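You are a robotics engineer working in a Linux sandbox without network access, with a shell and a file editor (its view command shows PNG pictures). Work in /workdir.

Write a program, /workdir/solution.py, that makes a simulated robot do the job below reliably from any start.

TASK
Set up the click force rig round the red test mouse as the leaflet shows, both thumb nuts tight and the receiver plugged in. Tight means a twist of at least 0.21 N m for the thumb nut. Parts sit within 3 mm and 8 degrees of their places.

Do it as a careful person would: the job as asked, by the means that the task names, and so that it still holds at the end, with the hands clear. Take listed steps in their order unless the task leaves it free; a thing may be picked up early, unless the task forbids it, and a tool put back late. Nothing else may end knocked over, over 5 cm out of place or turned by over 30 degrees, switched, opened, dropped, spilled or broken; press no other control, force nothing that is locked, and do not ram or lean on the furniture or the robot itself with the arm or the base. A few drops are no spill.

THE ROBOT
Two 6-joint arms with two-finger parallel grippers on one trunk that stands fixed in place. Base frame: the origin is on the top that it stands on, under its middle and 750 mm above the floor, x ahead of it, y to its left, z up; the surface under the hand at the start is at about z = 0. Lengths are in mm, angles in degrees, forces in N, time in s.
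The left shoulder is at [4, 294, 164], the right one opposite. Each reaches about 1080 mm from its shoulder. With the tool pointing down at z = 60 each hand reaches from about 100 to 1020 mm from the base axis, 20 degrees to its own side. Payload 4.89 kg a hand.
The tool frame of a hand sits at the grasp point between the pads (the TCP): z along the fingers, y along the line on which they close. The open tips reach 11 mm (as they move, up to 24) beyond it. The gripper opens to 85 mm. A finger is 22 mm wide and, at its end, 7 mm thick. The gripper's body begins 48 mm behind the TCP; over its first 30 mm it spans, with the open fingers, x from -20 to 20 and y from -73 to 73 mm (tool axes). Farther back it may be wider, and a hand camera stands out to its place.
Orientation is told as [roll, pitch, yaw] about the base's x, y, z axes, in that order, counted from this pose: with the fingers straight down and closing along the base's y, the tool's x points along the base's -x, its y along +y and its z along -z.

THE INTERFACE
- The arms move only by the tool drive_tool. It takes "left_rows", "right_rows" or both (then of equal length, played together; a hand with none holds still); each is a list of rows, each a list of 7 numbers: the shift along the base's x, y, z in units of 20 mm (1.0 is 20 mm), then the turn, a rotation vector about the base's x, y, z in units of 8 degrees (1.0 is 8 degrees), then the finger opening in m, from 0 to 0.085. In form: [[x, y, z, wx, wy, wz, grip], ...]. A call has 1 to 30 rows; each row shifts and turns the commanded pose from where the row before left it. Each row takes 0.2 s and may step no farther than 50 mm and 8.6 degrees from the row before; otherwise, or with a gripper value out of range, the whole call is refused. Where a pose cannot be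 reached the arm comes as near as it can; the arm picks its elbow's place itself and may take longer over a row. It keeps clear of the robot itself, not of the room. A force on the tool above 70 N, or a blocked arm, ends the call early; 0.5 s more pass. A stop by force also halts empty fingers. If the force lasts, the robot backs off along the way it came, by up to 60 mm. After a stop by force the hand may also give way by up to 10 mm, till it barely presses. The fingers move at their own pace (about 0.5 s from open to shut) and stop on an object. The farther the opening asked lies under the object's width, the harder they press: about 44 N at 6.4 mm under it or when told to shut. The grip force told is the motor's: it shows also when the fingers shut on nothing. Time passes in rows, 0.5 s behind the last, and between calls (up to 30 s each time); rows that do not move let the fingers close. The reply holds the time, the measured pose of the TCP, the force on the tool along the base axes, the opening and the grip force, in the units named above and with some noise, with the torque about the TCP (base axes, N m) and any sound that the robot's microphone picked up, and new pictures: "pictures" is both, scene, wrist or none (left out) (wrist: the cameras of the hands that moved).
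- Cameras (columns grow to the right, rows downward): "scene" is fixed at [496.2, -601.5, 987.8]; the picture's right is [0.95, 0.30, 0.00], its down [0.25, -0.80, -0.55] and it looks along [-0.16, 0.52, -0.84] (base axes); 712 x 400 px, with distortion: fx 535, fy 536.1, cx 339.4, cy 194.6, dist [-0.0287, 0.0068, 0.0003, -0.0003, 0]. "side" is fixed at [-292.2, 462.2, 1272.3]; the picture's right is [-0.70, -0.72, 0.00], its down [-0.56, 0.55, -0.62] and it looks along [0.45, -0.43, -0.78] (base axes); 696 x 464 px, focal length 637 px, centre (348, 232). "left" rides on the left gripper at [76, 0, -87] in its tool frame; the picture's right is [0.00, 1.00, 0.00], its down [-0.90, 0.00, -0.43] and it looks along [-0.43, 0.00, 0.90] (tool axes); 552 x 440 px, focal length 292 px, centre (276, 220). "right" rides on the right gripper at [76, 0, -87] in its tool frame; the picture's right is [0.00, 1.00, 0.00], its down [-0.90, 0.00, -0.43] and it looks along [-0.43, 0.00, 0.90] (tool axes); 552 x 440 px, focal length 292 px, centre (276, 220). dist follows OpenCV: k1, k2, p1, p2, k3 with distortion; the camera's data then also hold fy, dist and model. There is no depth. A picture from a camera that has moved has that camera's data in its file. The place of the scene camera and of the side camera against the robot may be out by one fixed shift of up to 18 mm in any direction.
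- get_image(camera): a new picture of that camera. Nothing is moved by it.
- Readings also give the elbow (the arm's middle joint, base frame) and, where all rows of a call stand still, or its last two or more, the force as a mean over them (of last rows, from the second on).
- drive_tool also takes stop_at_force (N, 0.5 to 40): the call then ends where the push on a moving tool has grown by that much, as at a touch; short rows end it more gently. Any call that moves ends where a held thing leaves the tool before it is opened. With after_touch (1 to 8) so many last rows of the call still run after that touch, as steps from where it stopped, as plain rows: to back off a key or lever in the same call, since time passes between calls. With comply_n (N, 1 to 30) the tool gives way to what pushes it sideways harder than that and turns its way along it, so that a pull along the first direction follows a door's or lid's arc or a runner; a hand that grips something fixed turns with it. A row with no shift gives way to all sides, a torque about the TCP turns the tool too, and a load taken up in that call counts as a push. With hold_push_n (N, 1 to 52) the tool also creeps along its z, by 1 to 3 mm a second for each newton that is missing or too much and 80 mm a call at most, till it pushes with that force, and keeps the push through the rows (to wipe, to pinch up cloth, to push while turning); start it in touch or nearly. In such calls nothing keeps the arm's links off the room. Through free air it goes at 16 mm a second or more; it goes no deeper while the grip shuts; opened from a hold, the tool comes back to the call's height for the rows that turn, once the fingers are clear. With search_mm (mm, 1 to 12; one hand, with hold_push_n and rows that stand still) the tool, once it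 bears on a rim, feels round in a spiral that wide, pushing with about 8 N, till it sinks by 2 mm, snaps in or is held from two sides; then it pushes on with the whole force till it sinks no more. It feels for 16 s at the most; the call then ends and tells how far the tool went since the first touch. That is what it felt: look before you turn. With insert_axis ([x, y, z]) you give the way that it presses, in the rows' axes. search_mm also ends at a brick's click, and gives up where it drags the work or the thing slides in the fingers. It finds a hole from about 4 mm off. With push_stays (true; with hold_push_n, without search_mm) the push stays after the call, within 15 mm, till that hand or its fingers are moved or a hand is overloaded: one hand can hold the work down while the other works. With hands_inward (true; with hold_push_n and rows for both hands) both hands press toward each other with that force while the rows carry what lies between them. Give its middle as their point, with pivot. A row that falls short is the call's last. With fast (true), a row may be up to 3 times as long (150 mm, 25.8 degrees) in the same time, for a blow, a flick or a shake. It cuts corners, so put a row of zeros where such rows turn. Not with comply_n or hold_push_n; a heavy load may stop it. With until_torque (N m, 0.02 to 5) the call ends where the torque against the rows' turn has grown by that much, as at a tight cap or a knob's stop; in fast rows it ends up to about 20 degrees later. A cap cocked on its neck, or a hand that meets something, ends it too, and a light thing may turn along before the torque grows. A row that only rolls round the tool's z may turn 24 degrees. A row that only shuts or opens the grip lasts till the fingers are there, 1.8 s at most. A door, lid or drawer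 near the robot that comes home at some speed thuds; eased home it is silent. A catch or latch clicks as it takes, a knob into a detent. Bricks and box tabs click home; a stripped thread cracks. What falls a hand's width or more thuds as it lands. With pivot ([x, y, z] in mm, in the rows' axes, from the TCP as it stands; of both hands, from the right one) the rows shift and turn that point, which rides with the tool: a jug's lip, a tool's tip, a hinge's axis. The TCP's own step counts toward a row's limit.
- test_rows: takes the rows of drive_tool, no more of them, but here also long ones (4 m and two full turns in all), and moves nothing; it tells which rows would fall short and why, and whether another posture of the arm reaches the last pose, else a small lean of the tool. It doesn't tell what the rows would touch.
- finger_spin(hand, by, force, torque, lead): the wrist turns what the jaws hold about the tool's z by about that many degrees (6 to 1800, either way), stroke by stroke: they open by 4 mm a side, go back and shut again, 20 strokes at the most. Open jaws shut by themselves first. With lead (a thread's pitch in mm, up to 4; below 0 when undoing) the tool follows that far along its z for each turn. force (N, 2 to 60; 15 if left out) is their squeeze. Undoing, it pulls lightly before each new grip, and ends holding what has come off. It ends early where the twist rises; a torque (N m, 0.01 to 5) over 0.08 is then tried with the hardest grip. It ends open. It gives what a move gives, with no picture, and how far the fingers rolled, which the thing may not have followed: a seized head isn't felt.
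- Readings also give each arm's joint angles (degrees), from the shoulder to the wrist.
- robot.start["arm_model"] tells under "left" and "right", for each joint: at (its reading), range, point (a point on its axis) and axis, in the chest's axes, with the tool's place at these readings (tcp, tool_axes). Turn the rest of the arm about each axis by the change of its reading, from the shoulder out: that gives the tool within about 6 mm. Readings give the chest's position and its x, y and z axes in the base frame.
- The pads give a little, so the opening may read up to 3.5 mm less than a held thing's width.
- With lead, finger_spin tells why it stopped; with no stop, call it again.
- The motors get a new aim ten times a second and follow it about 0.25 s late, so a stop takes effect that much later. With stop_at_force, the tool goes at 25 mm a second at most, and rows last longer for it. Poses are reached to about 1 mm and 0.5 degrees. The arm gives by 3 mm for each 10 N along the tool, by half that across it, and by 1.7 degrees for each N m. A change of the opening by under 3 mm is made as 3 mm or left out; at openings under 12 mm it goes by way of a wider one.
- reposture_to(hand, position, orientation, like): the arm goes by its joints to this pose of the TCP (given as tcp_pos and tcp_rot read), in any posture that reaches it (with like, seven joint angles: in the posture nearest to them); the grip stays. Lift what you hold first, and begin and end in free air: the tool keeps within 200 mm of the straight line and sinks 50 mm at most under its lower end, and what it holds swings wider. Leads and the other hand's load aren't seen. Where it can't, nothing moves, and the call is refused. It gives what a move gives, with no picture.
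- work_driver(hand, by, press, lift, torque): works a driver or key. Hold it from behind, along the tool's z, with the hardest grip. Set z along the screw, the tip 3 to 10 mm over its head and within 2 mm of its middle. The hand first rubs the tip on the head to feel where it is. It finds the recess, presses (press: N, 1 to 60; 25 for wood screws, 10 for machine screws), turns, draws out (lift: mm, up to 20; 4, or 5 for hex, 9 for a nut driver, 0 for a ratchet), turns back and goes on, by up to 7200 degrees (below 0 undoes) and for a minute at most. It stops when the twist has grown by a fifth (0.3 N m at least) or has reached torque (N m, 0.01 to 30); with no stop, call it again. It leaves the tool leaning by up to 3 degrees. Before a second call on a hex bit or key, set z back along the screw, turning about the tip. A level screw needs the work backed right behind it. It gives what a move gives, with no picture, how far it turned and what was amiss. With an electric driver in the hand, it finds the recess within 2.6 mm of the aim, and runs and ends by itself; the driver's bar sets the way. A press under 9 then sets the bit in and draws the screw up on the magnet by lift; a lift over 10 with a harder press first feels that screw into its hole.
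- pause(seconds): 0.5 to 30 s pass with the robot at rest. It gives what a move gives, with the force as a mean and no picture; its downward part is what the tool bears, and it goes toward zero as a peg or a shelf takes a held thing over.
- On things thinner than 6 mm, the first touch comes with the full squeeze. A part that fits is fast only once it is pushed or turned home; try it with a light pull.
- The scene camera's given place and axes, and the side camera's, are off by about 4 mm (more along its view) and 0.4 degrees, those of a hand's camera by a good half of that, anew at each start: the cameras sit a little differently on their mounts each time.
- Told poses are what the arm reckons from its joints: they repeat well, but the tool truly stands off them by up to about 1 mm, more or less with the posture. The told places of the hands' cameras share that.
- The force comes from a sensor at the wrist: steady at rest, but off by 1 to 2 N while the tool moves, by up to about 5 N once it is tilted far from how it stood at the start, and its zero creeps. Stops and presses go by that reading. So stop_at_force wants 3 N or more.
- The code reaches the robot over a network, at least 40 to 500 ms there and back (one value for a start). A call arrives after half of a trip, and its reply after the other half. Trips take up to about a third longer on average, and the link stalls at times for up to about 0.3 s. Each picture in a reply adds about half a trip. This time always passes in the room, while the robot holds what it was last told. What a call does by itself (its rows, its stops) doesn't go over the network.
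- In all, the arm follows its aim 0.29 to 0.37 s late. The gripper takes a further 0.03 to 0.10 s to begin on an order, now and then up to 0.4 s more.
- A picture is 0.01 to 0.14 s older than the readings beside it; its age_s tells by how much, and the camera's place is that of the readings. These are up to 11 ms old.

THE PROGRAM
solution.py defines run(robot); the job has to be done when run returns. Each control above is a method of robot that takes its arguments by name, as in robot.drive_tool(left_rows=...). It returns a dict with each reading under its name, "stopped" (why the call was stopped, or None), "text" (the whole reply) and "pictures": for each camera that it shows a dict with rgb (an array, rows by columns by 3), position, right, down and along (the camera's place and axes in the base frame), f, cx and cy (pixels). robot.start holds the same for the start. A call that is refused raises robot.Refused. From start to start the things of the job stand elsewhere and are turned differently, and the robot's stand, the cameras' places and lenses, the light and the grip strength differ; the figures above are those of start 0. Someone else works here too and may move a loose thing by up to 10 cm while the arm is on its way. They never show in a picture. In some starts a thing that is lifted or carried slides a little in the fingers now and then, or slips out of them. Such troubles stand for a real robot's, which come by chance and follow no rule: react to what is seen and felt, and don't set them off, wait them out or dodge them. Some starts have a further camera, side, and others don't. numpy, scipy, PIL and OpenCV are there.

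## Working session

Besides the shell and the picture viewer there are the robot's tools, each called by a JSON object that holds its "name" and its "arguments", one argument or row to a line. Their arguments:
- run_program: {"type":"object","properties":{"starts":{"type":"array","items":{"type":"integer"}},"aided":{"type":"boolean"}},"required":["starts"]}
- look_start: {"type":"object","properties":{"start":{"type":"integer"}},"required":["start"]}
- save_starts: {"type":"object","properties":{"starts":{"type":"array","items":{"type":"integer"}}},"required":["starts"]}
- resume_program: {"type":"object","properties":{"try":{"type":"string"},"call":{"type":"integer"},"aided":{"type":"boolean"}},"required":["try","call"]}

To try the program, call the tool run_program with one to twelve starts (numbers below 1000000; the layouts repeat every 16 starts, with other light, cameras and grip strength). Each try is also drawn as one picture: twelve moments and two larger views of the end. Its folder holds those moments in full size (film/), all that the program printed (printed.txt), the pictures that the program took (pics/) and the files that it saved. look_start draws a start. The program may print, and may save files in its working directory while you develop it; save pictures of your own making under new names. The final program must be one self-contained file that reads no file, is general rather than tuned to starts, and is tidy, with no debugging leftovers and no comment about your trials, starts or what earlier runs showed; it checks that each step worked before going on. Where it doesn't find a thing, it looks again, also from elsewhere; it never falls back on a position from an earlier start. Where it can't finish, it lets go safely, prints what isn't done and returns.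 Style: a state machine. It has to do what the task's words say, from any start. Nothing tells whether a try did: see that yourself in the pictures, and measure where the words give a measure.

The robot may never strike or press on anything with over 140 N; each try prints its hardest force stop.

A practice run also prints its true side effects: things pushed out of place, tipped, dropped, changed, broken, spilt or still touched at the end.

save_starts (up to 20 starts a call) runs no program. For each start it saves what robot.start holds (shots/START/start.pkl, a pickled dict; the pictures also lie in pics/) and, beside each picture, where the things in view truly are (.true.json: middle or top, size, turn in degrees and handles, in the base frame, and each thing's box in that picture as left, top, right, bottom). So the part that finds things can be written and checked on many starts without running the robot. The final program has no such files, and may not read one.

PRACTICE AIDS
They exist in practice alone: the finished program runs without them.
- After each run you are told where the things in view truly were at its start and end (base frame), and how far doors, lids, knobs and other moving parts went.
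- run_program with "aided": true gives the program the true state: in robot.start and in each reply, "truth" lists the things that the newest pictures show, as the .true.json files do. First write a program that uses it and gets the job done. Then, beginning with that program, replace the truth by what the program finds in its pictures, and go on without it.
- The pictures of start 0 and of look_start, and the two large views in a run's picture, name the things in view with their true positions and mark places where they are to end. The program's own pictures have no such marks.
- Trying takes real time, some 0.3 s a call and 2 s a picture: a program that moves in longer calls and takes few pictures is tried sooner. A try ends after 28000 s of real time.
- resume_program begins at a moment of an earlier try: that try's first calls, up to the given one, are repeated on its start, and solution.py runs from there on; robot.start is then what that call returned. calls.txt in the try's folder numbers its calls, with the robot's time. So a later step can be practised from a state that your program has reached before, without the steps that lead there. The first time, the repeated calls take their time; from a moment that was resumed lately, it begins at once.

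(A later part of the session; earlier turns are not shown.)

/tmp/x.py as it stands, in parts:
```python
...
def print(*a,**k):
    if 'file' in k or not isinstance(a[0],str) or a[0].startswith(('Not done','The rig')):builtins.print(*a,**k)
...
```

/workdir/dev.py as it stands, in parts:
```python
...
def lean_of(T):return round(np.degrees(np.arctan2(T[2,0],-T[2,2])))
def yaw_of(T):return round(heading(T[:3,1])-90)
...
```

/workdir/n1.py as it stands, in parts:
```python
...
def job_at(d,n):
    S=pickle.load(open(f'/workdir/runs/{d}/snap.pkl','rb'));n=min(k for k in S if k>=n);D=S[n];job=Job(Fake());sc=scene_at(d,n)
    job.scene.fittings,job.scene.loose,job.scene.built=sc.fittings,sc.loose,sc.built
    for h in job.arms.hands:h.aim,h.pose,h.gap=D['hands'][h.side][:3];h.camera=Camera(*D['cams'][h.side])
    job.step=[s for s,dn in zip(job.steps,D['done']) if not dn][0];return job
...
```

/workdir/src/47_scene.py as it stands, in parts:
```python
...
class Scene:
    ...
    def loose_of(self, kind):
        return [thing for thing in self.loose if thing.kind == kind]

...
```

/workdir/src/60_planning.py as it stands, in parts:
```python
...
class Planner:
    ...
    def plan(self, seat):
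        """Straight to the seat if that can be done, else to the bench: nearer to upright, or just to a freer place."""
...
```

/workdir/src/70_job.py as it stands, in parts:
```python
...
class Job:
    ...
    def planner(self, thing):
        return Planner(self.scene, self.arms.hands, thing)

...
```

```bash
cd /workdir && cat src/50_hand* src/65_crew*
```

```text
# ---------------------------------------------------------------------------- one hand

class Hand:
    """Drives one arm, and keeps its commanded pose (aim), its latest readings and what it holds (load, grip)."""
    PARKS = ((50, 350, 340), (25, 420, 400), (0, 460, 420), (75, 350, 340), (-20, 460, 420))  # swing, reach, height

    def __init__(self, robot, side):
        self.robot, self.side, self.other = robot, side, None
        self.linkage = Linkage(robot.start["arm_model"][side], robot.start["chest position"])
        self.outward, self.camera = -self.linkage.sense, Camera()
        self.load, self.grip = None, None
        self.read(robot.start)
        self.aim, self.opening = self.pose, WIDE_OPEN
        self.parks = [shift(self.linkage.foot * (1, 1, 0)) @ turn(Z, self.outward * swing)
                      @ tool_pose((out, -self.outward * Linkage.SIDESTEP, height)) for swing, out, height in self.PARKS]
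        self.parked_balls = [self.balls(park) for park in self.parks]
        self.shunned = []  # poses that gave trouble

    def read(self, reply):
        self.reply = reply
        self.pose = shift(reply[self.side + "_tcp_pos"])
        told = Rotation.from_euler("xyz", reply[self.side + "_tcp_rot"], degrees=True)
        self.pose[:3, :3] = told.as_matrix() @ np.diag([-1.0, 1.0, -1.0])
        self.gap = float(np.clip(reply[self.side + "_finger_gap"], 0, WIDE_OPEN))
        self.force = np.array(reply.get(self.side + "_mean force", reply[self.side + "_force"]), float)
        self.heard = reply.get("text", "").partition("heard:")[2].partition("\n")[0]
        if self.load:
            self.load.pose = self.pose @ self.grip

    def balls(self, pose=None, limbs=("shoulder", "upper", "fore", "wrist", "hand")):
        solved = self.linkage.solve((self.pose if pose is None else pose)[None], self.gap)[1]
        return np.vstack([solved[limb][0] for limb in limbs])

    def line(self, start, end, step=30.0):
        """Poses one row apart, rolling the way round that the last joint allows."""
        tilt = np.cross(start[:3, 2], end[:3, 2])
        tilt = unit(tilt) * np.degrees(np.arctan2(np.linalg.norm(tilt), start[:3, 2] @ end[:3, 2]))
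        roll = rotation_between(turn(tilt) @ start, end) @ end[:3, 2]

        def spaced(roll):
            count = int(np.ceil(max(distance(start, end) / step, np.hypot(np.linalg.norm(tilt), roll) / 8.3, 1)))
            poses = np.array([turn(tilt, k / count) @ start @ turn(Z, roll * k / count) for k in range(count + 1)])
            poses[:, :3, 3] = np.linspace(start[:3, 3], end[:3, 3], count + 1)
            return poses

        poses = spaced(roll)
        last_joint = np.unwrap(self.linkage.solve(poses, 0)[0][:, 5], period=360)
        surplus = 360 * np.round(last_joint[-1] / 360)
        return list((spaced(roll - self.linkage.sense * surplus) if surplus else poses)[1:])

    def rows(self, poses):
        return {self.side + "_rows": [[*((end[:3, 3] - start[:3, 3]) / 20).tolist(),
                                       *(rotation_between(start, end) / 8).tolist(), self.opening / 1000]
                                      for start, end in zip([self.aim, *poses], poses)]}

    def drive(self, poses, look=False, **options):
        """Plays the poses as rows; returns False where the arm ended before the last."""
        for first in range(0, len(poses), 30):
            batch = poses[first:first + 30]
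            if look and first + 30 >= len(poses):
                options["pictures"] = "wrist"
            self.read(self.robot.drive_tool(**self.rows(batch), **options))
            if self.reply["stopped"] or "out of reach" in self.reply["text"]:
                self.aim = self.pose
                return False
            self.aim = batch[-1]
        return True

    def follow(self, poses):
        if not self.drive(poses):
            raise Trouble(f"the {self.side} arm stopped on its way: {self.reply['stopped'] or 'out of reach'}")

    def move(self, pose, step=30.0):
        self.follow(self.line(self.aim, pose, step))

    def settle(self, pose):
        """Moves to the pose, and takes out what the arm stays off it; it moves by whole mm and half degrees only."""
        self.move(pose)
        for _ in range(2):
            short, askew = (pose - self.pose)[:3, 3], rotation_between(self.pose, pose)
            short, askew = np.round(short) * (np.abs(short) > 0.6), np.round(2 * askew) / 2 * (np.abs(askew) > 0.35)
            if short.any() or askew.any():
                self.aim = shift(pose[:3, 3] - short) @ turn(-askew) @ shift(-pose[:3, 3]) @ pose
                self.move(pose)

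    def snapped(self, pose):
        """The aim, whole mm from the present one, that brings the tool nearest to the pose."""
        return shift((self.aim - pose)[:3, 3] + np.round((pose - self.pose)[:3, 3])) @ pose

    def trim(self, pose, point):
        """Picks the whole-mm steps that bring a point of the tool's frame, along the closing line, to where the pose has it."""
        steps, closing = np.mgrid[-1:2, -1:2, 0:1].reshape(3, -1).T, pose[:3, 1]
        for _ in range(3):
            left = apply(pose - self.pose, point) - steps
            best = (np.abs(left @ closing) + 0.1 * (left ** 2).sum(axis=1) + 0.1 * steps.any(axis=1)).argmin()
            if steps[best].any():
                self.move(shift(steps[best]) @ self.aim)

    def feel(self, pose, force, step=1.5):
        """Creeps toward the pose; returns whether something stopped the hand."""
        return not self.drive(self.line(self.aim, pose, step), stop_at_force=force)

    def press(self, force):
        """Pushes the load straight down, feeling round for its way if it bears on a rim."""
        self.drive([self.aim] * 4, hold_push_n=force, search_mm=3, insert_axis=[0, 0, -1])
        self.aim = self.pose

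    def spin(self, **arguments):
        """Turns what is between the fingers; returns why that stopped early, if it did."""
        self.read(self.robot.finger_spin(hand=self.side, **arguments))
        self.aim, self.opening = self.pose, self.gap
        return self.reply["stopped"] or ""

    def set_fingers(self, opening):
        self.opening = float(np.clip(opening, 0, WIDE_OPEN))
        self.drive([self.aim] * 2)

    def pinch(self, opening):
        """Like set_fingers, but slowly enough not to knock over what is balanced between the fingers."""
        rows = [[0.0] * 6 + [gap / 1000] for gap in np.linspace(self.opening, opening, int(abs(self.opening - opening) / 3) + 1)[1:]]
        self.opening = opening
        self.read(self.robot.drive_tool(**{self.side + "_rows": rows + rows[-1:]}))

    def look(self):
        picture = self.robot.get_image(camera=self.side)["pictures"][self.side]
        balls = np.vstack([self.balls(limbs=("shoulder", "upper", "fore")), self.other.balls(), MAST_POLE])
        view = View(picture, self.camera, self.pose[:3, 3], self.gap, balls)
        if self.load:
            self.load.pose = view.tool @ self.grip
        return view


# ---------------------------------------------------------------------------- keeping clear

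def extents(poses, boxes):
    """Lowest and highest corners, poses by boxes, of the upright boxes round the boxes that each pose carries."""
    middles = np.einsum("nij,bj->nbi", poses[:, :3, :3], boxes.mean(axis=1)) + poses[:, None, :3, 3]
    halves = np.einsum("nij,bj->nbi", np.abs(poses[:, :3, :3]), (boxes[:, 1] - boxes[:, 0]) / 2)
    return middles - halves, middles + halves


def lowest(poses, boxes):
    return extents(poses, boxes)[0][..., 2].min(axis=1)


def least_distance(points, poses, boxes, limit):
    """For each pose, how near the points come to the boxes that it carries, up to the limit."""
    def between(points, lows, highs):
        low, high = lows.reshape(-1, 3).min(axis=0) - limit, highs.reshape(-1, 3).max(axis=0) + limit
        for axis in (2, 1, 0):
            points = points[(points[:, axis] > low[axis]) & (points[:, axis] < high[axis])]
        return points

    least = np.full(len(poses), float(limit))
    for first in range(0, len(poses), 6):
        batch = slice(first, first + 6)
        lows, highs = extents(poses[batch], boxes)
        around = between(points, lows, highs)
        for index, (low, high) in enumerate(boxes if len(around) else ()):
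            near = between(around, lows[:, index], highs[:, index])
            if len(near):
                local = (near - poses[batch, None, :3, 3]) @ poses[batch, :3, :3]
                over = np.maximum(np.abs(local - (low + high) / 2) - (high - low) / 2, 0)
                least[batch] = np.minimum(least[batch], np.sqrt(np.einsum("npi,npi->np", over, over).min(axis=1)))
    return least


class Space:
    """Tells how much room an arm has among the things as they are now, and finds ways through them."""
    BERTH, CRUISE = 14.0, 52.0

    def __init__(self, scene, leave_out=None):
        self.leaflet = scene.fittings.get("leaflet")
        self.skin = np.vstack([apply(thing.pose, thing.shape.skin) for thing in scene.things if thing is not leave_out])
        self.tall = cKDTree(self.skin[self.skin[:, 2] > 45][::5])

    def arm_room(self, hand, poses, gap, others):
        """For each pose, the room to spare: to the arm's limits, itself and tall things, then to each other arm pose."""
        joints, limbs = hand.linkage.solve(poses, gap)
        low, high = hand.linkage.limits.T
        body, arm, tip, whole = (np.concatenate([limbs[name] for name in names], axis=1) for names in (
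            ("shoulder", "upper"), ("fore", "wrist"), ("wrist", "hand"), ("upper", "fore", "wrist", "hand")))
        room = [4 * np.minimum(joints - low - 6, high - joints - 6).min(axis=1), 4 * (joints[:, 2] - 22),
                4 * (68 - np.abs(joints[:, 4] - 90)), ball_gap(tip, body) - 43, ball_gap(limbs["hand"], limbs["fore"]) - 10,
                ball_gap(whole, MAST_POLE) - 22, (arm[..., 2] - arm[..., 3]).min(axis=1) - 60,
                (self.tall.query(arm[..., :3], distance_upper_bound=90)[0] - arm[..., 3]).min(axis=1) - 12]
        if self.leaflet:
            x, y, z = np.moveaxis(apply(inverse(self.leaflet.pose), tip[..., :3]), -1, 0)
            off_neighbours = np.maximum(STATION_REACH - np.abs(y), z / np.tan(np.radians(LEAFLET_SLANT)) - x)
            room.append((np.minimum(BENCH_DEPTH - x, off_neighbours) - tip[..., 3]).min(axis=1))
        return np.array([np.min(room, axis=0)] + [ball_gap(whole, balls) - 40 for balls in others])

    def finger_room(self, poses, width, opening):
        """For each pose, how near the hand comes to other things while it comes down and shuts."""
        boxes = hand_boxes(opening)
        skin = self.skin[self.skin[:, 2] > lowest(poses, hand_boxes(width)).min() - 1.2]
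        checks = [(skin, 0, some, 0) for some in (boxes[:4], boxes[4:10], boxes[10:12], hand_boxes(width)[:4])]
        room = lowest(poses, boxes[4:]) - 4
        for points, lift, some, berth in checks + [(self.skin, 0, boxes[12:], 4), (skin, 28, boxes, 0), (skin, 56, boxes, 0)]:
            free = room > 0.5
            room[free] = np.minimum(room[free], least_distance(points, backed_off(poses[free], lift), some, 10 + berth) - berth)
        return room

    def travel_room(self, hand, poses):
        """The room to spare for moving at speed: well off all things, and higher than any loose part stands."""
        poses = np.array(poses)
        room = list(self.arm_room(hand, poses, hand.gap, [hand.other.balls()]))
        moving = [(poses, hand_boxes(hand.gap))]
        if hand.load:
            moving.append((poses @ hand.grip, hand.load.shape.boxes))
        elif abs(hand.opening - hand.gap) > 3:
            moving = [(poses, np.vstack([hand_boxes(hand.gap), hand_boxes(hand.opening)]))]
        for carriers, boxes in moving:
            room += [least_distance(self.skin, carriers, boxes, self.BERTH) - self.BERTH, lowest(carriers, boxes) - self.CRUISE]
        return np.array(room)

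    def waypoints(self, hand, start, goal):
        """Poses that a way might lead through: over its ends, and scattered between them."""
        random, floor = np.random.default_rng(0), max(start[2, 3], goal[2, 3])
        poses = [raised(pose, floor + lift - pose[2, 3]) for pose in (start, goal) for lift in (1, 25, 50, 85, 130, 200)]
        for spread in np.geomspace(25, 200, 70):
            share = random.choice([0, 1, random.random()])
            point = start[:3, 3] * (1 - share) + goal[:3, 3] * share + random.normal(0, spread, 3)
            point = np.clip(point, (120, -620, min(start[2, 3], goal[2, 3])), (620, 620, 420))
            like = start if random.random() > share else goal
            poses.append(shift(point - like[:3, 3]) @ like if random.random() < 0.7
                         else tool_pose(point, hand.linkage.easy_yaw(point) + random.uniform(-120, 120)))
        return np.array(poses)

    def route(self, hand, goal):
        """The rows of a low and short way to the goal that nowhere has less room than its ends, or None."""
        ends = self.travel_room(hand, [hand.aim, goal])
        if ends[:2, 1].min() < -6 or ends[2, 1] < 0.5 - self.BERTH:
            return None
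        needed = np.minimum(ends.min(axis=1, keepdims=True), 0) - 0.4
        direct = hand.line(hand.aim, goal)
        if (self.travel_room(hand, direct) >= needed).all():
            return direct
        nodes = self.waypoints(hand, hand.aim, goal)
        nodes = np.array([hand.aim, goal, *nodes[(self.travel_room(hand, nodes) >= needed).all(axis=0)]])
        points, rolls = nodes[:, :3, 3], hand.linkage.solve(nodes, hand.gap)[0][:, 5]
        costs = np.linalg.norm((points[:, None] - points) * (1, 1, 2), axis=2) + 0.5 * np.abs(rolls[:, None] - rolls) + 15
        legs = {}
        while len(legs) < 250:
            before, way = dijkstra(costs, indices=0, return_predecessors=True)[1], [1]
            while way[0] > 0:
                way.insert(0, before[way[0]])
            if way[0] < 0:
                break
            for leg in zip(way, way[1:]):
                if leg not in legs:
                    legs[leg] = hand.line(*nodes[list(leg)])
                    blocked = (self.travel_room(hand, legs[leg]) < needed).any(axis=0)
                    if blocked.any():
                        costs += 40 * (costs > 0) * passes_near(points, legs[leg][blocked.argmax()][:3, 3], 25)
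                        costs[leg] = 0
                        break
            else:
                return [pose for leg in zip(way, way[1:]) for pose in legs[leg]]
        return None


def passes_near(points, spot, radius):
    """For each pair of points, whether the line between them passes within the radius of the spot."""
    lines, offsets = points - points[:, None], (spot - points)[:, None]
    share = np.clip((lines * offsets).sum(axis=2) / ((lines ** 2).sum(axis=2) + 1e-9), 0, 1)
    return np.linalg.norm(offsets - share[..., None] * lines, axis=2) < radius


# ---------------------------------------------------------------------------- both arms together

class Arms:
    """Moves the two hands about the scene without touching anything, and looks with their cameras."""

    def __init__(self, robot, scene):
        self.scene, self.hands = scene, [Hand(robot, side) for side in ("left", "right")]
        self.hands[0].other, self.hands[1].other = self.hands[::-1]

    def go(self, hand, goal):
        """Moves the hand along a clear way; returns False where there is none."""
        poses = [goal] if np.allclose(hand.aim, goal) else Space(self.scene).route(hand, goal)
        if poses:
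            hand.follow(poses)
        return bool(poses)

    def rest(self, hand):
        return np.allclose(hand.aim, hand.parks[0]) or self.go(hand, hand.parks[0])

    def rest_both(self):
        for hand in self.hands * 2:
            self.rest(hand)

    def reach(self, hand, goal, *later):
        """Like go, but first parks the other arm if it is in the way of the goal or of the later poses."""
        other = hand.other
        own, stay, *room = Space(self.scene).arm_room(hand, np.array([goal, *later]), hand.gap,
                                                      [other.balls(), *other.parked_balls]).min(axis=1)
        if own < -6:
            return False
        if stay > (0 if other.aim[2, 3] > 300 else 150) and self.go(hand, goal):
            return True
        for index in np.argsort(-np.minimum(room, 30), kind="stable"):
            if room[index] > 0:
                parked = self.go(other, other.parks[index]) or (self.rest(hand) and self.go(other, other.parks[index]))
                if parked and self.go(hand, goal):
                    return True
        return False

    def hover(self, spot, tool, turned=0.0):
        """Brings a hand into the tool pose, given from the spot, at any yaw; returns that hand, or None."""
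        for hand in sorted(self.hands, key=lambda hand: np.linalg.norm(hand.aim[:3, 3] - spot)):
            for yaw in hand.linkage.easy_yaw(spot) + turned + np.array([0, 60, -60, 120, -120, 180]):
                if self.reach(hand, upright(spot, yaw) @ tool):
                    return hand
        return None

    def look_at(self, spot, height, turned=0.0):
        """A view of the spot from above, in a list; an empty one where no hand gets there."""
        hand = self.hover(spot * (1, 1, 0), tool_pose((55, 40, height), 0, 10), turned)
        return [hand.look()] if hand else []

    def look_from(self, hand, poses):
        return [hand.look() for pose in poses if self.go(hand, pose)]

    def look_twice(self, hand):
        """Two views from near the hand's pose, which together tell depth."""
        middle, views = hand.aim, []
        for pose in (middle @ shift(0, -28, 0), middle @ shift(0, 28, 0), middle, raised(middle, 30)):
            if len(views) < 2:
                views += self.look_from(hand, [pose])
        return views

    def look_across(self, hand, spot):
        """A close view of the spot from another side than the hand's present one, in a list; or an empty list."""
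        for height, turned in itertools.product((85, 130), (80, -80, 50, -50, 120, -120)):
            if self.go(hand, upright(spot, heading(hand.aim[:3, 1]) - 90 + turned) @ tool_pose((20, 0, height))):
                return [hand.look()]
        return []

    def look_round(self, hand, attempt=0):
        """Views of the hand's half of the bench, from other places at each attempt."""
        side, swerve = hand.outward, 25 * np.sin(2.4 * attempt)
        self.rest(hand.other)
        return self.look_from(hand, [tool_pose((x - abs(swerve), side * y + swerve, 260), side * yaw + swerve, 10)
                                     for x, y, yaw in ((330, 470, 90), (330, 260, 90), (150, 110, 0), (340, 40, 0))])

    def calibrate(self, hand):
        """Learns how the hand's camera sits, and with that the plate's pose; returns the views taken."""
        plate = self.scene.fittings["plate"]
        self.rest(hand.other)
        yaws = hand.linkage.easy_yaw(plate.centre) + np.array([-135, -45, 45, 135])
        views = self.look_from(hand, [upright(plate.pose[:3, 3], yaw) @ tool_pose((40, 0, height))
                                      for yaw, height in zip(yaws, (150, 120, 150, 120))])
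        if len(views) < 2:
            raise Trouble(f"the {hand.side} hand does not get over the base plate")
        for _ in range(2):
            hand.camera.mount_error, pose, misfit = calibrated_mount(plate, views)
            plate.pose = upright(pose[:3, 3], heading(pose[:3, 0]))
            for view in views:
                view.mask_robot()
        note(self, 'calib', hand.side, len(views), hand.camera.mount_error, pose[:3, 3], round(misfit, 2))  # DEV
        return views


# ---------------------------------------------------------------------------- close looks

def rig_in(scene, views):
    """The rig's pose as these views have it: the arm's readings are off by a little, differently in each posture."""
    plate = scene.fittings["plate"]
    landmarks = [thing for thing in scene.built if thing.kind in ("pin", "nut")]
    found = fit(plate, views, sliding(X, Y, Z) + turning(plate, Z), 1.5, scene.things, riders=landmarks)
    note(None, ' rig', found.pose[:3, 3] - plate.pose[:3, 3], rotation_between(plate.pose, found.pose)[2], found.score, found.edges)  # DEV
    if found.score < 0.2:
        raise Trouble("the base plate does not show where it was")
    return found.pose


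def by_its_spigot(plunger, views, others):
    """The pose of a standing plunger, with its lean taken from where its spigot shows."""
    spigot = Thing("spigot", shift(apply(plunger.pose, COLLAR_TOP * Z) - COLLAR_TOP * Z))
    length = spigot.shape.height - COLLAR_TOP
    leans = [np.r_[way / 2, np.degrees(np.cross(Z, way)) / length] for way in (X, Y)]
    spigot.pose = fit(spigot, views, leans, 8, others).pose
    return fit(spigot, views, leans + sliding(X, Y, Z / 4), 0, others, stiffness=1.0).pose


def bore_shows(top, views):
    """Whether the views look into the dark, empty bore of a bush that has its top face in this pose."""
    shades = [[view.sample(view.project(apply(top, circle(radius)))[None]).mean(axis=2) for radius in (1.2, 6.2)]
              for view in views if view.shows(view.project(top[:3, 3]))]
    return bool(shades) and all(np.median(middle) < 0.4 * np.percentile(face, 20) for middle, face in shades)


def part_on(seat, step, scene, views):
    """The step's part as it shows on its seat, on the way down to it or keeled over on it; or None."""
    if step.kind == "plunger" and bore_shows(seat @ shift(step.guide.offset + (BUSH_TOP - BUTTON_TOP) * Z), views):
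        return None
    others, best = [thing for thing in scene.things if thing is not step.part], None
    guesses = [seat] + [raised(seat, lift) for lift in np.arange(step.depth, 2, -4.5)]
    if step.delicate:
        pivot = (60 - step.seat[2, 3]) * Z
        guesses += [seat @ shift(pivot - 2 * Z) @ turn(axis, 12) @ shift(-pivot) for axis in circle(1, count=8)]
    for guess in guesses:
        thing = Thing(step.kind, guess)
        tilts = turning(thing, X, Y)
        spins = turning(thing, Z) if PARTS[step.kind].symmetry else []
        for freedoms, reach in ((tilts + sliding(Z) if step.kind == "plunger" else sliding(X, Y, Z / 2), 4),
                                (sliding(X, Y, Z) + tilts + spins, 0), (sliding(X, Y, Z) + tilts + spins, 0)):
            found = fit(thing, views, freedoms, reach, others, stiffness=2.0)
            thing.pose = found.pose
        painted = max(view.painted_share(thing, others) for view in views)
        thing.score = found.score * painted * min(1.0, found.edges / 40) - (0.0 if guess is seat else 0.1)
        if (thing.pose - seat)[2, 3] < (-6.5 if step.kind == "weight" else -4):
            thing.score = 0.0
        if best is None or thing.score > best.score:
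            best = thing
        if best.score > 0.6:
            break
    if step.kind == "plunger":
        best.pose = by_its_spigot(best, views, others)
    note(None, ' on', step.kind, best.centre - apply(seat, best.shape.centre), best.tilt, best.score)  # DEV
    return best if best.score > 0.42 else None


def sits(part, seat):
    """Whether the part is in its place. Only a weight has the play to be just outside it, so it gets a margin."""
    off = part.centre - apply(seat, part.shape.centre)
    askew = np.linalg.norm(rotation_between(seat, part.pose)) if PARTS[part.kind].symmetry else part.tilt
    return np.hypot(*off[:2]) < (2.6 if part.kind == "weight" else 3) and abs(off[2]) < 3 and askew < 8


def is_threaded(part, seat, looseness):
    """Whether the part is near enough to its seat's axis to be in its hole or on its post."""
    off = part.centre - apply(seat, part.shape.centre)
    return np.hypot(*off[:2]) < 3.5 * looseness and part.tilt < 13 * looseness


def grip_in(hand, views):
    """The load's pose in the tool frame as the views have it; the known one unless another fits clearly better."""
    tool = views[-1].tool
    views = [view.moved_with_hand(views[-1]) for view in views]
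    load = Thing(hand.load.kind, tool @ hand.grip)
    across, closing, along = tool[:3, :3].T
    slack = sliding(across, closing, along) + turning(load, across, closing, along)
    scores = {}
    for name, freedoms, reach, handicap in (("still", [], 0, 0.0), ("sunk", sliding(Z), 12, 0.12),
                                            ("swung", sliding(Z) + turning(load, closing), 10, 0.18),
                                            ("moved", sliding(across, along) + turning(load, closing), 7, 0.22)):
        pose = fit(load, views, freedoms, reach).pose if freedoms else load.pose
        scores[name] = fit(Thing(load.kind, pose), views, slack, 0, stiffness=150).score - handicap, pose
    best = max(scores, key=lambda name: scores[name][0])
    note(None, ' held', best, np.array([score for score, _ in scores.values()]), (inverse(tool) @ scores[best][1] - hand.grip)[:3, 3], rotation_between(load.pose, scores[best][1]) @ closing)  # DEV
    return hand.grip if best == "still" else inverse(tool) @ scores[best][1]
```

```bash
cd /workdir && cat dev.py n1.py n6.py xq.py x11.py xs.py | cut -c1-260
```

```text
import pickle,re,glob,collections,time,sys,json
for _f in sorted(glob.glob('/workdir/src/*.py')):exec(compile(open(_f).read(),_f,'exec'))
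from mont import mont
np.set_printoptions(suppress=True,linewidth=200,precision=2)
_S0=pickle.load(open('/workdir/shots/0/start.pkl','rb'))
LK={s:Linkage(_S0['arm_model'][s],_S0['chest position']) for s in ('left','right')}
def pose_of(d,side):
    P=shift(d[side+'_tcp_pos']);P[:3,:3]=Rotation.from_euler('xyz',d[side+'_tcp_rot'],degrees=True).as_matrix()@np.diag([-1.,1,-1]);return P
FH=Camera
def views_of(path,H=None):
    H=H or {'left':Camera(),'right':Camera()};out=[]
    for d in pickle.load(open(path,'rb')):
        for c,p in d['pictures'].items():
            balls=[b[0] for s in LK for n,b in LK[s].solve(pose_of(d,s)[None],d[s+'_finger_gap'])[1].items() if s!=c or n not in('hand','wrist')]
            v=View(p,H[c],d[c+'_tcp_pos'],d[c+'_finger_gap'],np.vstack(balls));v.side=c;v.d=d;out.append(v)
    return out
def bgr(v):
    im=v.image-6;return np.ascontiguousarray(np.clip(im*120/np.median(im[:250]),0,255).astype(np.uint8)[:,:,::-1])
def overlay(v,things,others=(),crop=None,s=4,size=None):
    im=bgr(v);im[v.clear==0]=im[v.clear==0]*np.array([1,1,.8])+np.array([0,0,40])
    if crop is None:x0,y0,w,h=0,0,552,440
    else:
        c=v.project(crop[0]);r=int(crop[1]*v.scale(crop[0]));x0,y0,w,h=int(c[0])-r,int(c[1])-r,2*r,2*r
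        if size:s=size/w
    M=np.array([[s,0,(-x0+.5)*s-.5],[0,s,(-y0+.5)*s-.5]],float);im=cv2.warpAffine(im,M,(int(round(w*s)),int(round(h*s))),flags=cv2.INTER_CUBIC)
    for t in things:
        if t.kind=='mast':continue
        o=Outline(t,v,[x for x in others if x is not t])
        for p in o.pixels@M[:,:2].T+M[:,2]:cv2.circle(im,(int(p[0]*16),int(p[1]*16)),12,(0,255,0),-1,cv2.LINE_AA,4)
    im=np.ascontiguousarray(im[::-1,::-1])
    if crop is None:
        for t in things:
            p=v.project(t.centre)@M[:,:2].T+M[:,2]
            if np.abs(p).max()<3000:cv2.putText(im,'%s %.2f'%(t.kind[:4],t.score),(int(im.shape[1]-p[0])+8,int(im.shape[0]-p[1])-8),0,.4,(0,255,255))
    return im
def fitdims(kind,build,p0,items,free,iters=(4,3,2,1.5,1,1),prior=0.3):
    """items: list of (Thing,[views],others)"""
    p=np.array(p0,float);sk=Piece.skin;Piece.skin=lambda s:s.points
    for tol in iters:
        SHAPES[kind]=build(p);data=[];sc=[]
        for th,vs,oth in items:
            f=fit(th,vs,free(th),tol if tol>1 else 0,oth);th.pose=f.pose;sc.append(f.score);D=[]
            for v in vs:
                o=Outline(th,v,oth)
                if len(o.points)<8:continue
                off,st=o.scan(3*tol);pull=st*np.exp(-.5*(off/tol)**2);e=o.pixels+o.normals*off[np.arange(len(pull)),pull.argmax(1),None]
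                D.append((v,o,e,pull.max(1)))
            data.append(D)
        def res(q):
            SHAPES[kind]=build(q);R=[]
            for (th,vs,oth),D in zip(items,data):
                r=[];J=[]
                for v,o,e,w in D:
                    n=Outline(th,v,oth);d,j=cKDTree(np.c_[n.pixels,n.normals*3]).query(np.c_[o.pixels,o.normals*3])
                    r.append(((e-n.pixels[j])*n.normals[j]).sum(1)*w);J.append(o.slopes(np.array(free(th)),th.centre)*w[:,None])
                if not r:continue
                r=np.concatenate(r);J=np.vstack(J);R.append(r-J@np.linalg.lstsq(J,r,rcond=1e-3)[0])
            return np.concatenate(R)
        r0=res(p);Jm=np.array([np.clip((res(p+.1*e)-res(p-.1*e))/.2,-6,6) for e in np.eye(len(p))]).T
        p=p-np.linalg.solve(Jm.T@Jm+prior*10*np.eye(len(p)),Jm.T@r0)
    SHAPES[kind]=build(p);Piece.skin=sk;print(kind,p.round(2).tolist(),'score',np.mean(sc).round(2),'rms',r0.std().round(3));return p
KIND={'locating pin':'pin','red test mouse':'mouse','guide bridge':'bridge','spacer':'spacer','guide bush':'bush','plunger':'plunger','ring weight':'weight','thumb nut':'nut','red receiver':'receiver'}
def truths(views):
    out=[]
    for v in views:
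        for t in v.d.get('truth',[]):
            if not any(o['name']==t['name'] and np.linalg.norm(np.subtract(o['centre'],t['centre']))<4 for o in out):out.append(t)
    return out
def load_log(d):
    L=pickle.load(open(d+'/log.pkl','rb'));fs=collections.defaultdict(list)
    for f in sorted(glob.glob(d+'/pics/*.png'),key=lambda f:int(f.split('/')[-1].split('_')[0])):fs[f.split('_')[-1][:-4]].append(f)
    for n,kw,e in L:
        for c,p in e['pictures'].items():p['file']=fs[c].pop(0)
    return L
def with_rgb(e):
    e=dict(e);e['pictures']={c:dict(p,rgb=cv2.imread(p['file'])[:,:,::-1].copy()) for c,p in e['pictures'].items()};return e
class End(BaseException):pass
class Replay:
    class Refused(Exception):pass
    def __init__(s,d,stop=None):s.L=load_log(d);s.start=with_rgb(s.L[0][2]);s.n=0;s.stop=stop
    def __getattr__(s,name):
        def call(**kw):
            s.n+=1
            if s.n>=len(s.L) or s.L[s.n][0]!=name or s.n==s.stop:raise End(s.n)
            return with_rgb(s.L[s.n][2])
        return call
def tail(e):return e['text'].split('chest axes')[-1].split('\n',1)[-1] if '\n' in e['text'].split('chest axes')[-1] else ''
def show_log(L,a=0,b=None):
    for i,(n,kw,e) in list(enumerate(L))[a:b]:
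        side=kw.get('hand') or kw.get('camera') or ('left' if 'left_rows' in kw else 'right');r=kw.get(side+'_rows')
        print(i,n[:6],side[0],'' if r is None else (len(r),(np.sum(r,0)[:3]*20).round(1).tolist(),round(r[-1][6]*1000,1)),{k:v for k,v in kw.items() if 'rows' not in k and k not in('hand','camera')} or '',*[e.get(side+k,'') for k in ('_tcp_pos','_tcp_rot','_fo
class Fake:
    start=_S0
def job_of(d):
    D=pickle.load(open(d+'/scene.pkl','rb'));job=Job(Fake())
    job.scene.fittings={k:Thing(k,p,s) for k,p,s in D['fittings']};job.scene.loose=[Thing(*t) for t in D['loose']];job.scene.built=[Thing(*t) for t in D['built']]
    for h in job.arms.hands:h.aim,h.pose,h.gap=D['hands'][h.side][:3];h.camera=Camera(*D['cams'][h.side])
    return job
def lean_of(T):return round(np.degrees(np.arctan2(T[2,0],-T[2,2])))
def yaw_of(T):return round(heading(T[:3,1])-90)
def topview(job,c,r=130,size=400,tools=()):
    im=np.full((size,size,3),200,np.uint8);k=size/2/r
    def px(P):return np.c_[size/2-(P[:,1]-c[1])*k,size/2-(P[:,0]-c[0])*k].astype(np.int32)
    for t in job.scene.things:
        for p in t.shape.pieces:cv2.polylines(im,[cv2.convexHull(px(apply(t.pose,p.points)))],True,(0,0,0))
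        cv2.putText(im,t.kind[:3],tuple(px(t.centre[None])[0].tolist()),0,.4,(200,0,0))
    for T,g in tools:
        for b in hand_boxes(g):cv2.polylines(im,[cv2.convexHull(px(apply(T,box_corners(*b))))],True,(0,0,255))
    return im
def view_at(L,i,cams):
    n,kw,e=L[i];c=kw['camera'];d=[x[2] for x in L[:i] if 'left_tcp_pos' in x[2]][-1]
    v=View(with_rgb(e)['pictures'][c],Camera(*[np.array(x).tolist() if k else x for k,x in enumerate(cams[c])]),d[c+'_tcp_pos'],d[c+'_finger_gap']);v.side=c;return v
def crop(v,c,r,size=300,things=()):return overlay(v,things,things,(np.array(c,float),r),size=size)
def run_of(d):
    d='/workdir/runs/'+d;return load_log(d),pickle.load(open(d+'/scene.pkl','rb'))['cams']
def note(*a):pass
def said(h):return ''
def full_view(L,i,cams):
    n,kw,e=L[i];c=kw['camera'];d=[x[2] for x in L[:i] if 'left_tcp_pos' in x[2]][-1]
    balls=[b[0] for s in LK for n,b in LK[s].solve(pose_of(d,s)[None],d[s+'_finger_gap'])[1].items() if s!=c or n not in('hand','wrist')]
    v=View(with_rgb(e)['pictures'][c],Camera(*[np.array(x).tolist() if k else x for k,x in enumerate(cams[c])]),d[c+'_tcp_pos'],d[c+'_finger_gap'],np.vstack(balls+[MAST_POLE]));v.side=c;v.d=e;v.i=i;return v
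def survey_views(d,n=46):
    L,C=run_of(d);return [full_view(L,i,C) for i in [i for i in range(min(len(L),n+1)) if L[i][0]=='get_image'][:18]],L
def scene_at(d,n=None):
    D=pickle.load(open(f'/workdir/runs/{d}/snap.pkl','rb'))[n] if n else pickle.load(open(f'/workdir/runs/{d}/scene.pkl','rb'));sc=Scene()
    sc.fittings={k:Thing(k,p,s) for k,p,s in D['fittings']};sc.loose=[Thing(*t) for t in D['loose']];sc.built=[Thing(*t) for t in D['built']];return sc
def layout(n):
    D=pickle.load(open(f'/workdir/scenes/{n}.pkl','rb'));job=Job(Fake())
    job.scene.fittings={k:Thing(k,p,s) for k,p,s in D['fittings']};job.scene.loose=[Thing(*t) for t in D['loose']]
    for h in job.arms.hands:h.aim=h.pose=h.parks[0]
    return job
from dev import *
CASES=[('026_start32',204,'mouse'),('026_start34',142,'pin'),('026_start46',130,'pin'),('026_start44',142,'pin'),('026_start35',569,'bush')]
def job_at(d,n):
    S=pickle.load(open(f'/workdir/runs/{d}/snap.pkl','rb'));n=min(k for k in S if k>=n);D=S[n];job=Job(Fake());sc=scene_at(d,n)
    job.scene.fittings,job.scene.loose,job.scene.built=sc.fittings,sc.loose,sc.built
    for h in job.arms.hands:h.aim,h.pose,h.gap=D['hands'][h.side][:3];h.camera=Camera(*D['cams'][h.side])
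    job.step=[s for s,dn in zip(job.steps,D['done']) if not dn][0];return job
if __name__=='__main__':
    ims=[]
    for d,n,kind in CASES:
        job=job_at(d,n)
        for t in job.scene.loose_of(kind):
            print(d,job.step.name,t.centre,t.tilt,t.score)
        t=job.scene.loose_of(kind)[0]
        ims.append(topview(job,t.centre,90,400))
    ims.append(ims[0]*0)
    cv2.imwrite('v/n1.png',np.vstack([np.hstack(ims[:3]),np.hstack(ims[3:])]))
from dev import *
def depth(th,others):return max(max(overlap(th,o),0) for o in others)
def drop(job,th,rng):
    sc=job.scene;others=[t for t in sc.things if t is not th];kind=th.kind
    for _ in range(200):
        u=rng.choice([0,rng.random(),1],p=[.4,.45,.15]);spot=th.centre*(1-u)+job.seat[:3,3]*u+rng.normal(0,22,3)
        W={'pin':[.1,.9],'nut':[.65,.3,.05],'bush':[.2,.25,.1,.45],'weight':[.5,.5],'spacer':[.3,.7],'receiver':[0,1]}.get(kind)
        tilt=rng.choice(PARTS[kind].tilts,p=W);att=turn(Y,tilt)@turn(Z,90*(kind=='receiver' and rng.random()<.25));yaw=rng.uniform(0,360)
        def at(spot,yaw):return Thing(kind,resting_pose(kind,att,yaw,(*spot[:2],sc.ground(spot))))
        t=at(spot,yaw)
        if depth(t,others)>.2 or not sc.is_possible(t):continue
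        if 60<tilt<120 and kind!='receiver':
            sgn=rng.choice([-1,1]);far=rng.exponential(70 if tilt==90 else 15);align=rng.random()<.4
            for k in range(int(far)):
                s2=spot+sgn*apply(turn(Z,yaw),Y);t2=at(s2,yaw)
                if sc.ground(s2)<sc.ground(spot):s2=spot+sgn*apply(turn(Z,yaw),Y)*25;t2=at(s2,yaw)
                if sc.ground(s2)>sc.ground(spot):break
                if depth(t2,others)>.2:
                    if not align:break
                    y2=min((yaw-6,yaw+6),key=lambda y:depth(at(s2,y),others))
                    if depth(at(s2,y2),others)>.2:break
                    yaw=y2
                spot=s2
        t=at(spot,yaw)
        if min(np.linalg.norm((t.centre-h.linkage.foot)[:2]) for h in job.arms.hands)>FOOT_RADIUS+t.shape.radius*.6:return t
def case(seed):
    rng=np.random.default_rng(seed);job=layout(seed%16);k=rng.integers(17)
    for s in job.steps[:k]:
        job.step=s;job.scene.loose.remove(max(job.scene.loose_of(s.kind),key=lambda t:t.score));job.occupy_seat()
    job.step=job.steps[k];th=max(job.scene.loose_of(job.step.kind),key=lambda t:t.score);new=drop(job,th,rng)
    if new:job.scene.loose.remove(th);job.scene.loose.append(new)
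    return job,new or th
def solve(job,th):
    out=[]
    for k in range(6):
        p=job.planner(th).plan(job.seat)
        if not p:return False,out,th
        out.append((p.hold.width,round(float(p.pick.cost),1)))
        if p.seats:return True,out,th
        job.scene.loose.remove(th);th=Thing(th.kind,p.put.pose@p.grip);job.scene.loose.append(th)
    return False,out,th
if __name__=='__main__':
    seeds=eval(sys.argv[1]);bad=[];T=time.time()
    for seed in seeds:
        job,th=case(seed);ok,out,last=solve(job,th)
        if not ok or len(sys.argv)>2:print(seed,ok,th.kind,round(th.tilt),th.centre.round(),out,flush=True)
        if not ok:bad.append(seed)
    print(len(bad),'of',len(seeds),bad,round(time.time()-T))
import builtins
def print(*a,**k):
    if 'file' in k or not isinstance(a[0],str) or a[0].startswith(('Not done','The rig')):builtins.print(*a,**k)
def true_of(kind):
    for e in LOG[::-1]:
        if 'truth' in e[2]:return ' '.join('%d,%d,%d/%d/%d'%(*t['centre'],t['yaw'],t['tilt']) for t in e[2]['truth'] if kind in t['name'])
verify0,release0,sits0=Job.verify,Job.release,sits;LAST={};REL=['']
def sits(part,seat):
    if part.kind=='weight':LAST[int(seat[1,3]<JOB[0].scene.fittings['plate'].pose[1,3])+1]=(part.centre-apply(seat,part.shape.centre)).round(1)
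    return sits0(part,seat)
def release(self):
    if self.step.kind=='weight' and self.plan.seats:REL[0]=(self.hand.load.centre-apply(self.rig@self.step.seat,(0,0,9))).round(1)
    return release0(self)
def verify(self):
    st=self.step;LAST.clear();fresh=self.trued;nxt=verify0(self)
    if st.kind=='weight' and LAST and fresh:note(0,' RES',st.name[-1],float(st.guide.footing),REL[0],LAST[int(st.name[-1])],'ok' if st.done else 'BAD',true_of('weight'))
    return nxt
Job.verify,Job.release=verify,release
RNG=np.random.default_rng();FATE={};NOW=[None];follow0,carry0,enter0=Hand.follow,Job.carry,Job.enter
def follow(self,poses):
    if not(NOW[0] and self.load):return follow0(self,poses)
    k={'lift':0,'enter':0,'carry':int(len(poses)*RNG.uniform(.3,1))}[NOW[0]];poses=(list(poses)+[poses[-1]]*2)[:k+2]
    rows=self.rows(poses)
    for r in rows[self.side+'_rows'][k:]:r[6]=min(self.gap+10,85)/1000
    self.read(self.robot.drive_tool(**rows));self.aim=self.pose;self.set_fingers(max(self.opening-3,0));note(0,' DROP',NOW[0],self.load.kind,self.pose[:3,3].round(),true_of(self.load.kind));NOW[0]=None
    raise Trouble('test drop')
def carry(self):
    if self.step not in FATE and self.plan.seats:FATE[self.step]=RNG.choice(['lift','carry','enter'],p=[.2,.55,.25]) if RNG.random()<CHANCE.get(self.step.kind,.6) else None
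    if FATE.get(self.step) in('lift','carry'):NOW[0],FATE[self.step]=FATE[self.step],None
    return carry0(self)
def enter(self):
    if FATE.get(self.step)=='enter':NOW[0],FATE[self.step]='enter',None
    return enter0(self)
Hand.follow,Job.carry,Job.enter=follow,carry,enter;CHANCE=dict(pin=.25);Job.PATIENCE=10
choose0=Job.choose;FIRST=[]
def choose(self):
    if not FIRST:FIRST.append([s for s in self.steps if not s.done][0])
    return None if FIRST[0].done else choose0(self)
Job.choose=choose;Job.PATIENCE=7
```

```bash
cd /workdir && cp -r src src_b35 && export OMP_NUM_THREADS=1 && cat > r1.py <<'EOF'
from n1 import *
for d,n,kind in [('035_start55',479,'bush'),('035_start50',864,'plunger'),('035_start54',132,'pin')]:
    job=job_at(d,n)
    for t in job.scene.loose_of(kind):
        T=time.time();p=job.planner(t).plan(job.seat)
        print(d,job.step.name,t.centre,round(t.tilt),round(t.score,2),p and (p.hand.side,p.hold.width,p.hold.slack,p.seats,round(p.cost,1),lean_of(p.pick.pose),yaw_of(p.pick.pose),p.pick.pose[:3,3],p.pick.opening),round(time.time()-T,1))
EOF
python r1.py
```

```text
035_start55 bush 2 [ 300.93 -124.22   24.  ] 180 0.9 None 27.1
035_start50 plunger 2 [283.87 -76.09  21.86] 81 0.8 None 34.0
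035_start54 locating pin 4 [19.7  62.45  6.  ] 90 0.8 ('right', 28.5, 0.0, False, np.float64(10.9), 45, 87, array([20.18, 72.34, 26.51]), np.float64(42.5)) 3.8
```

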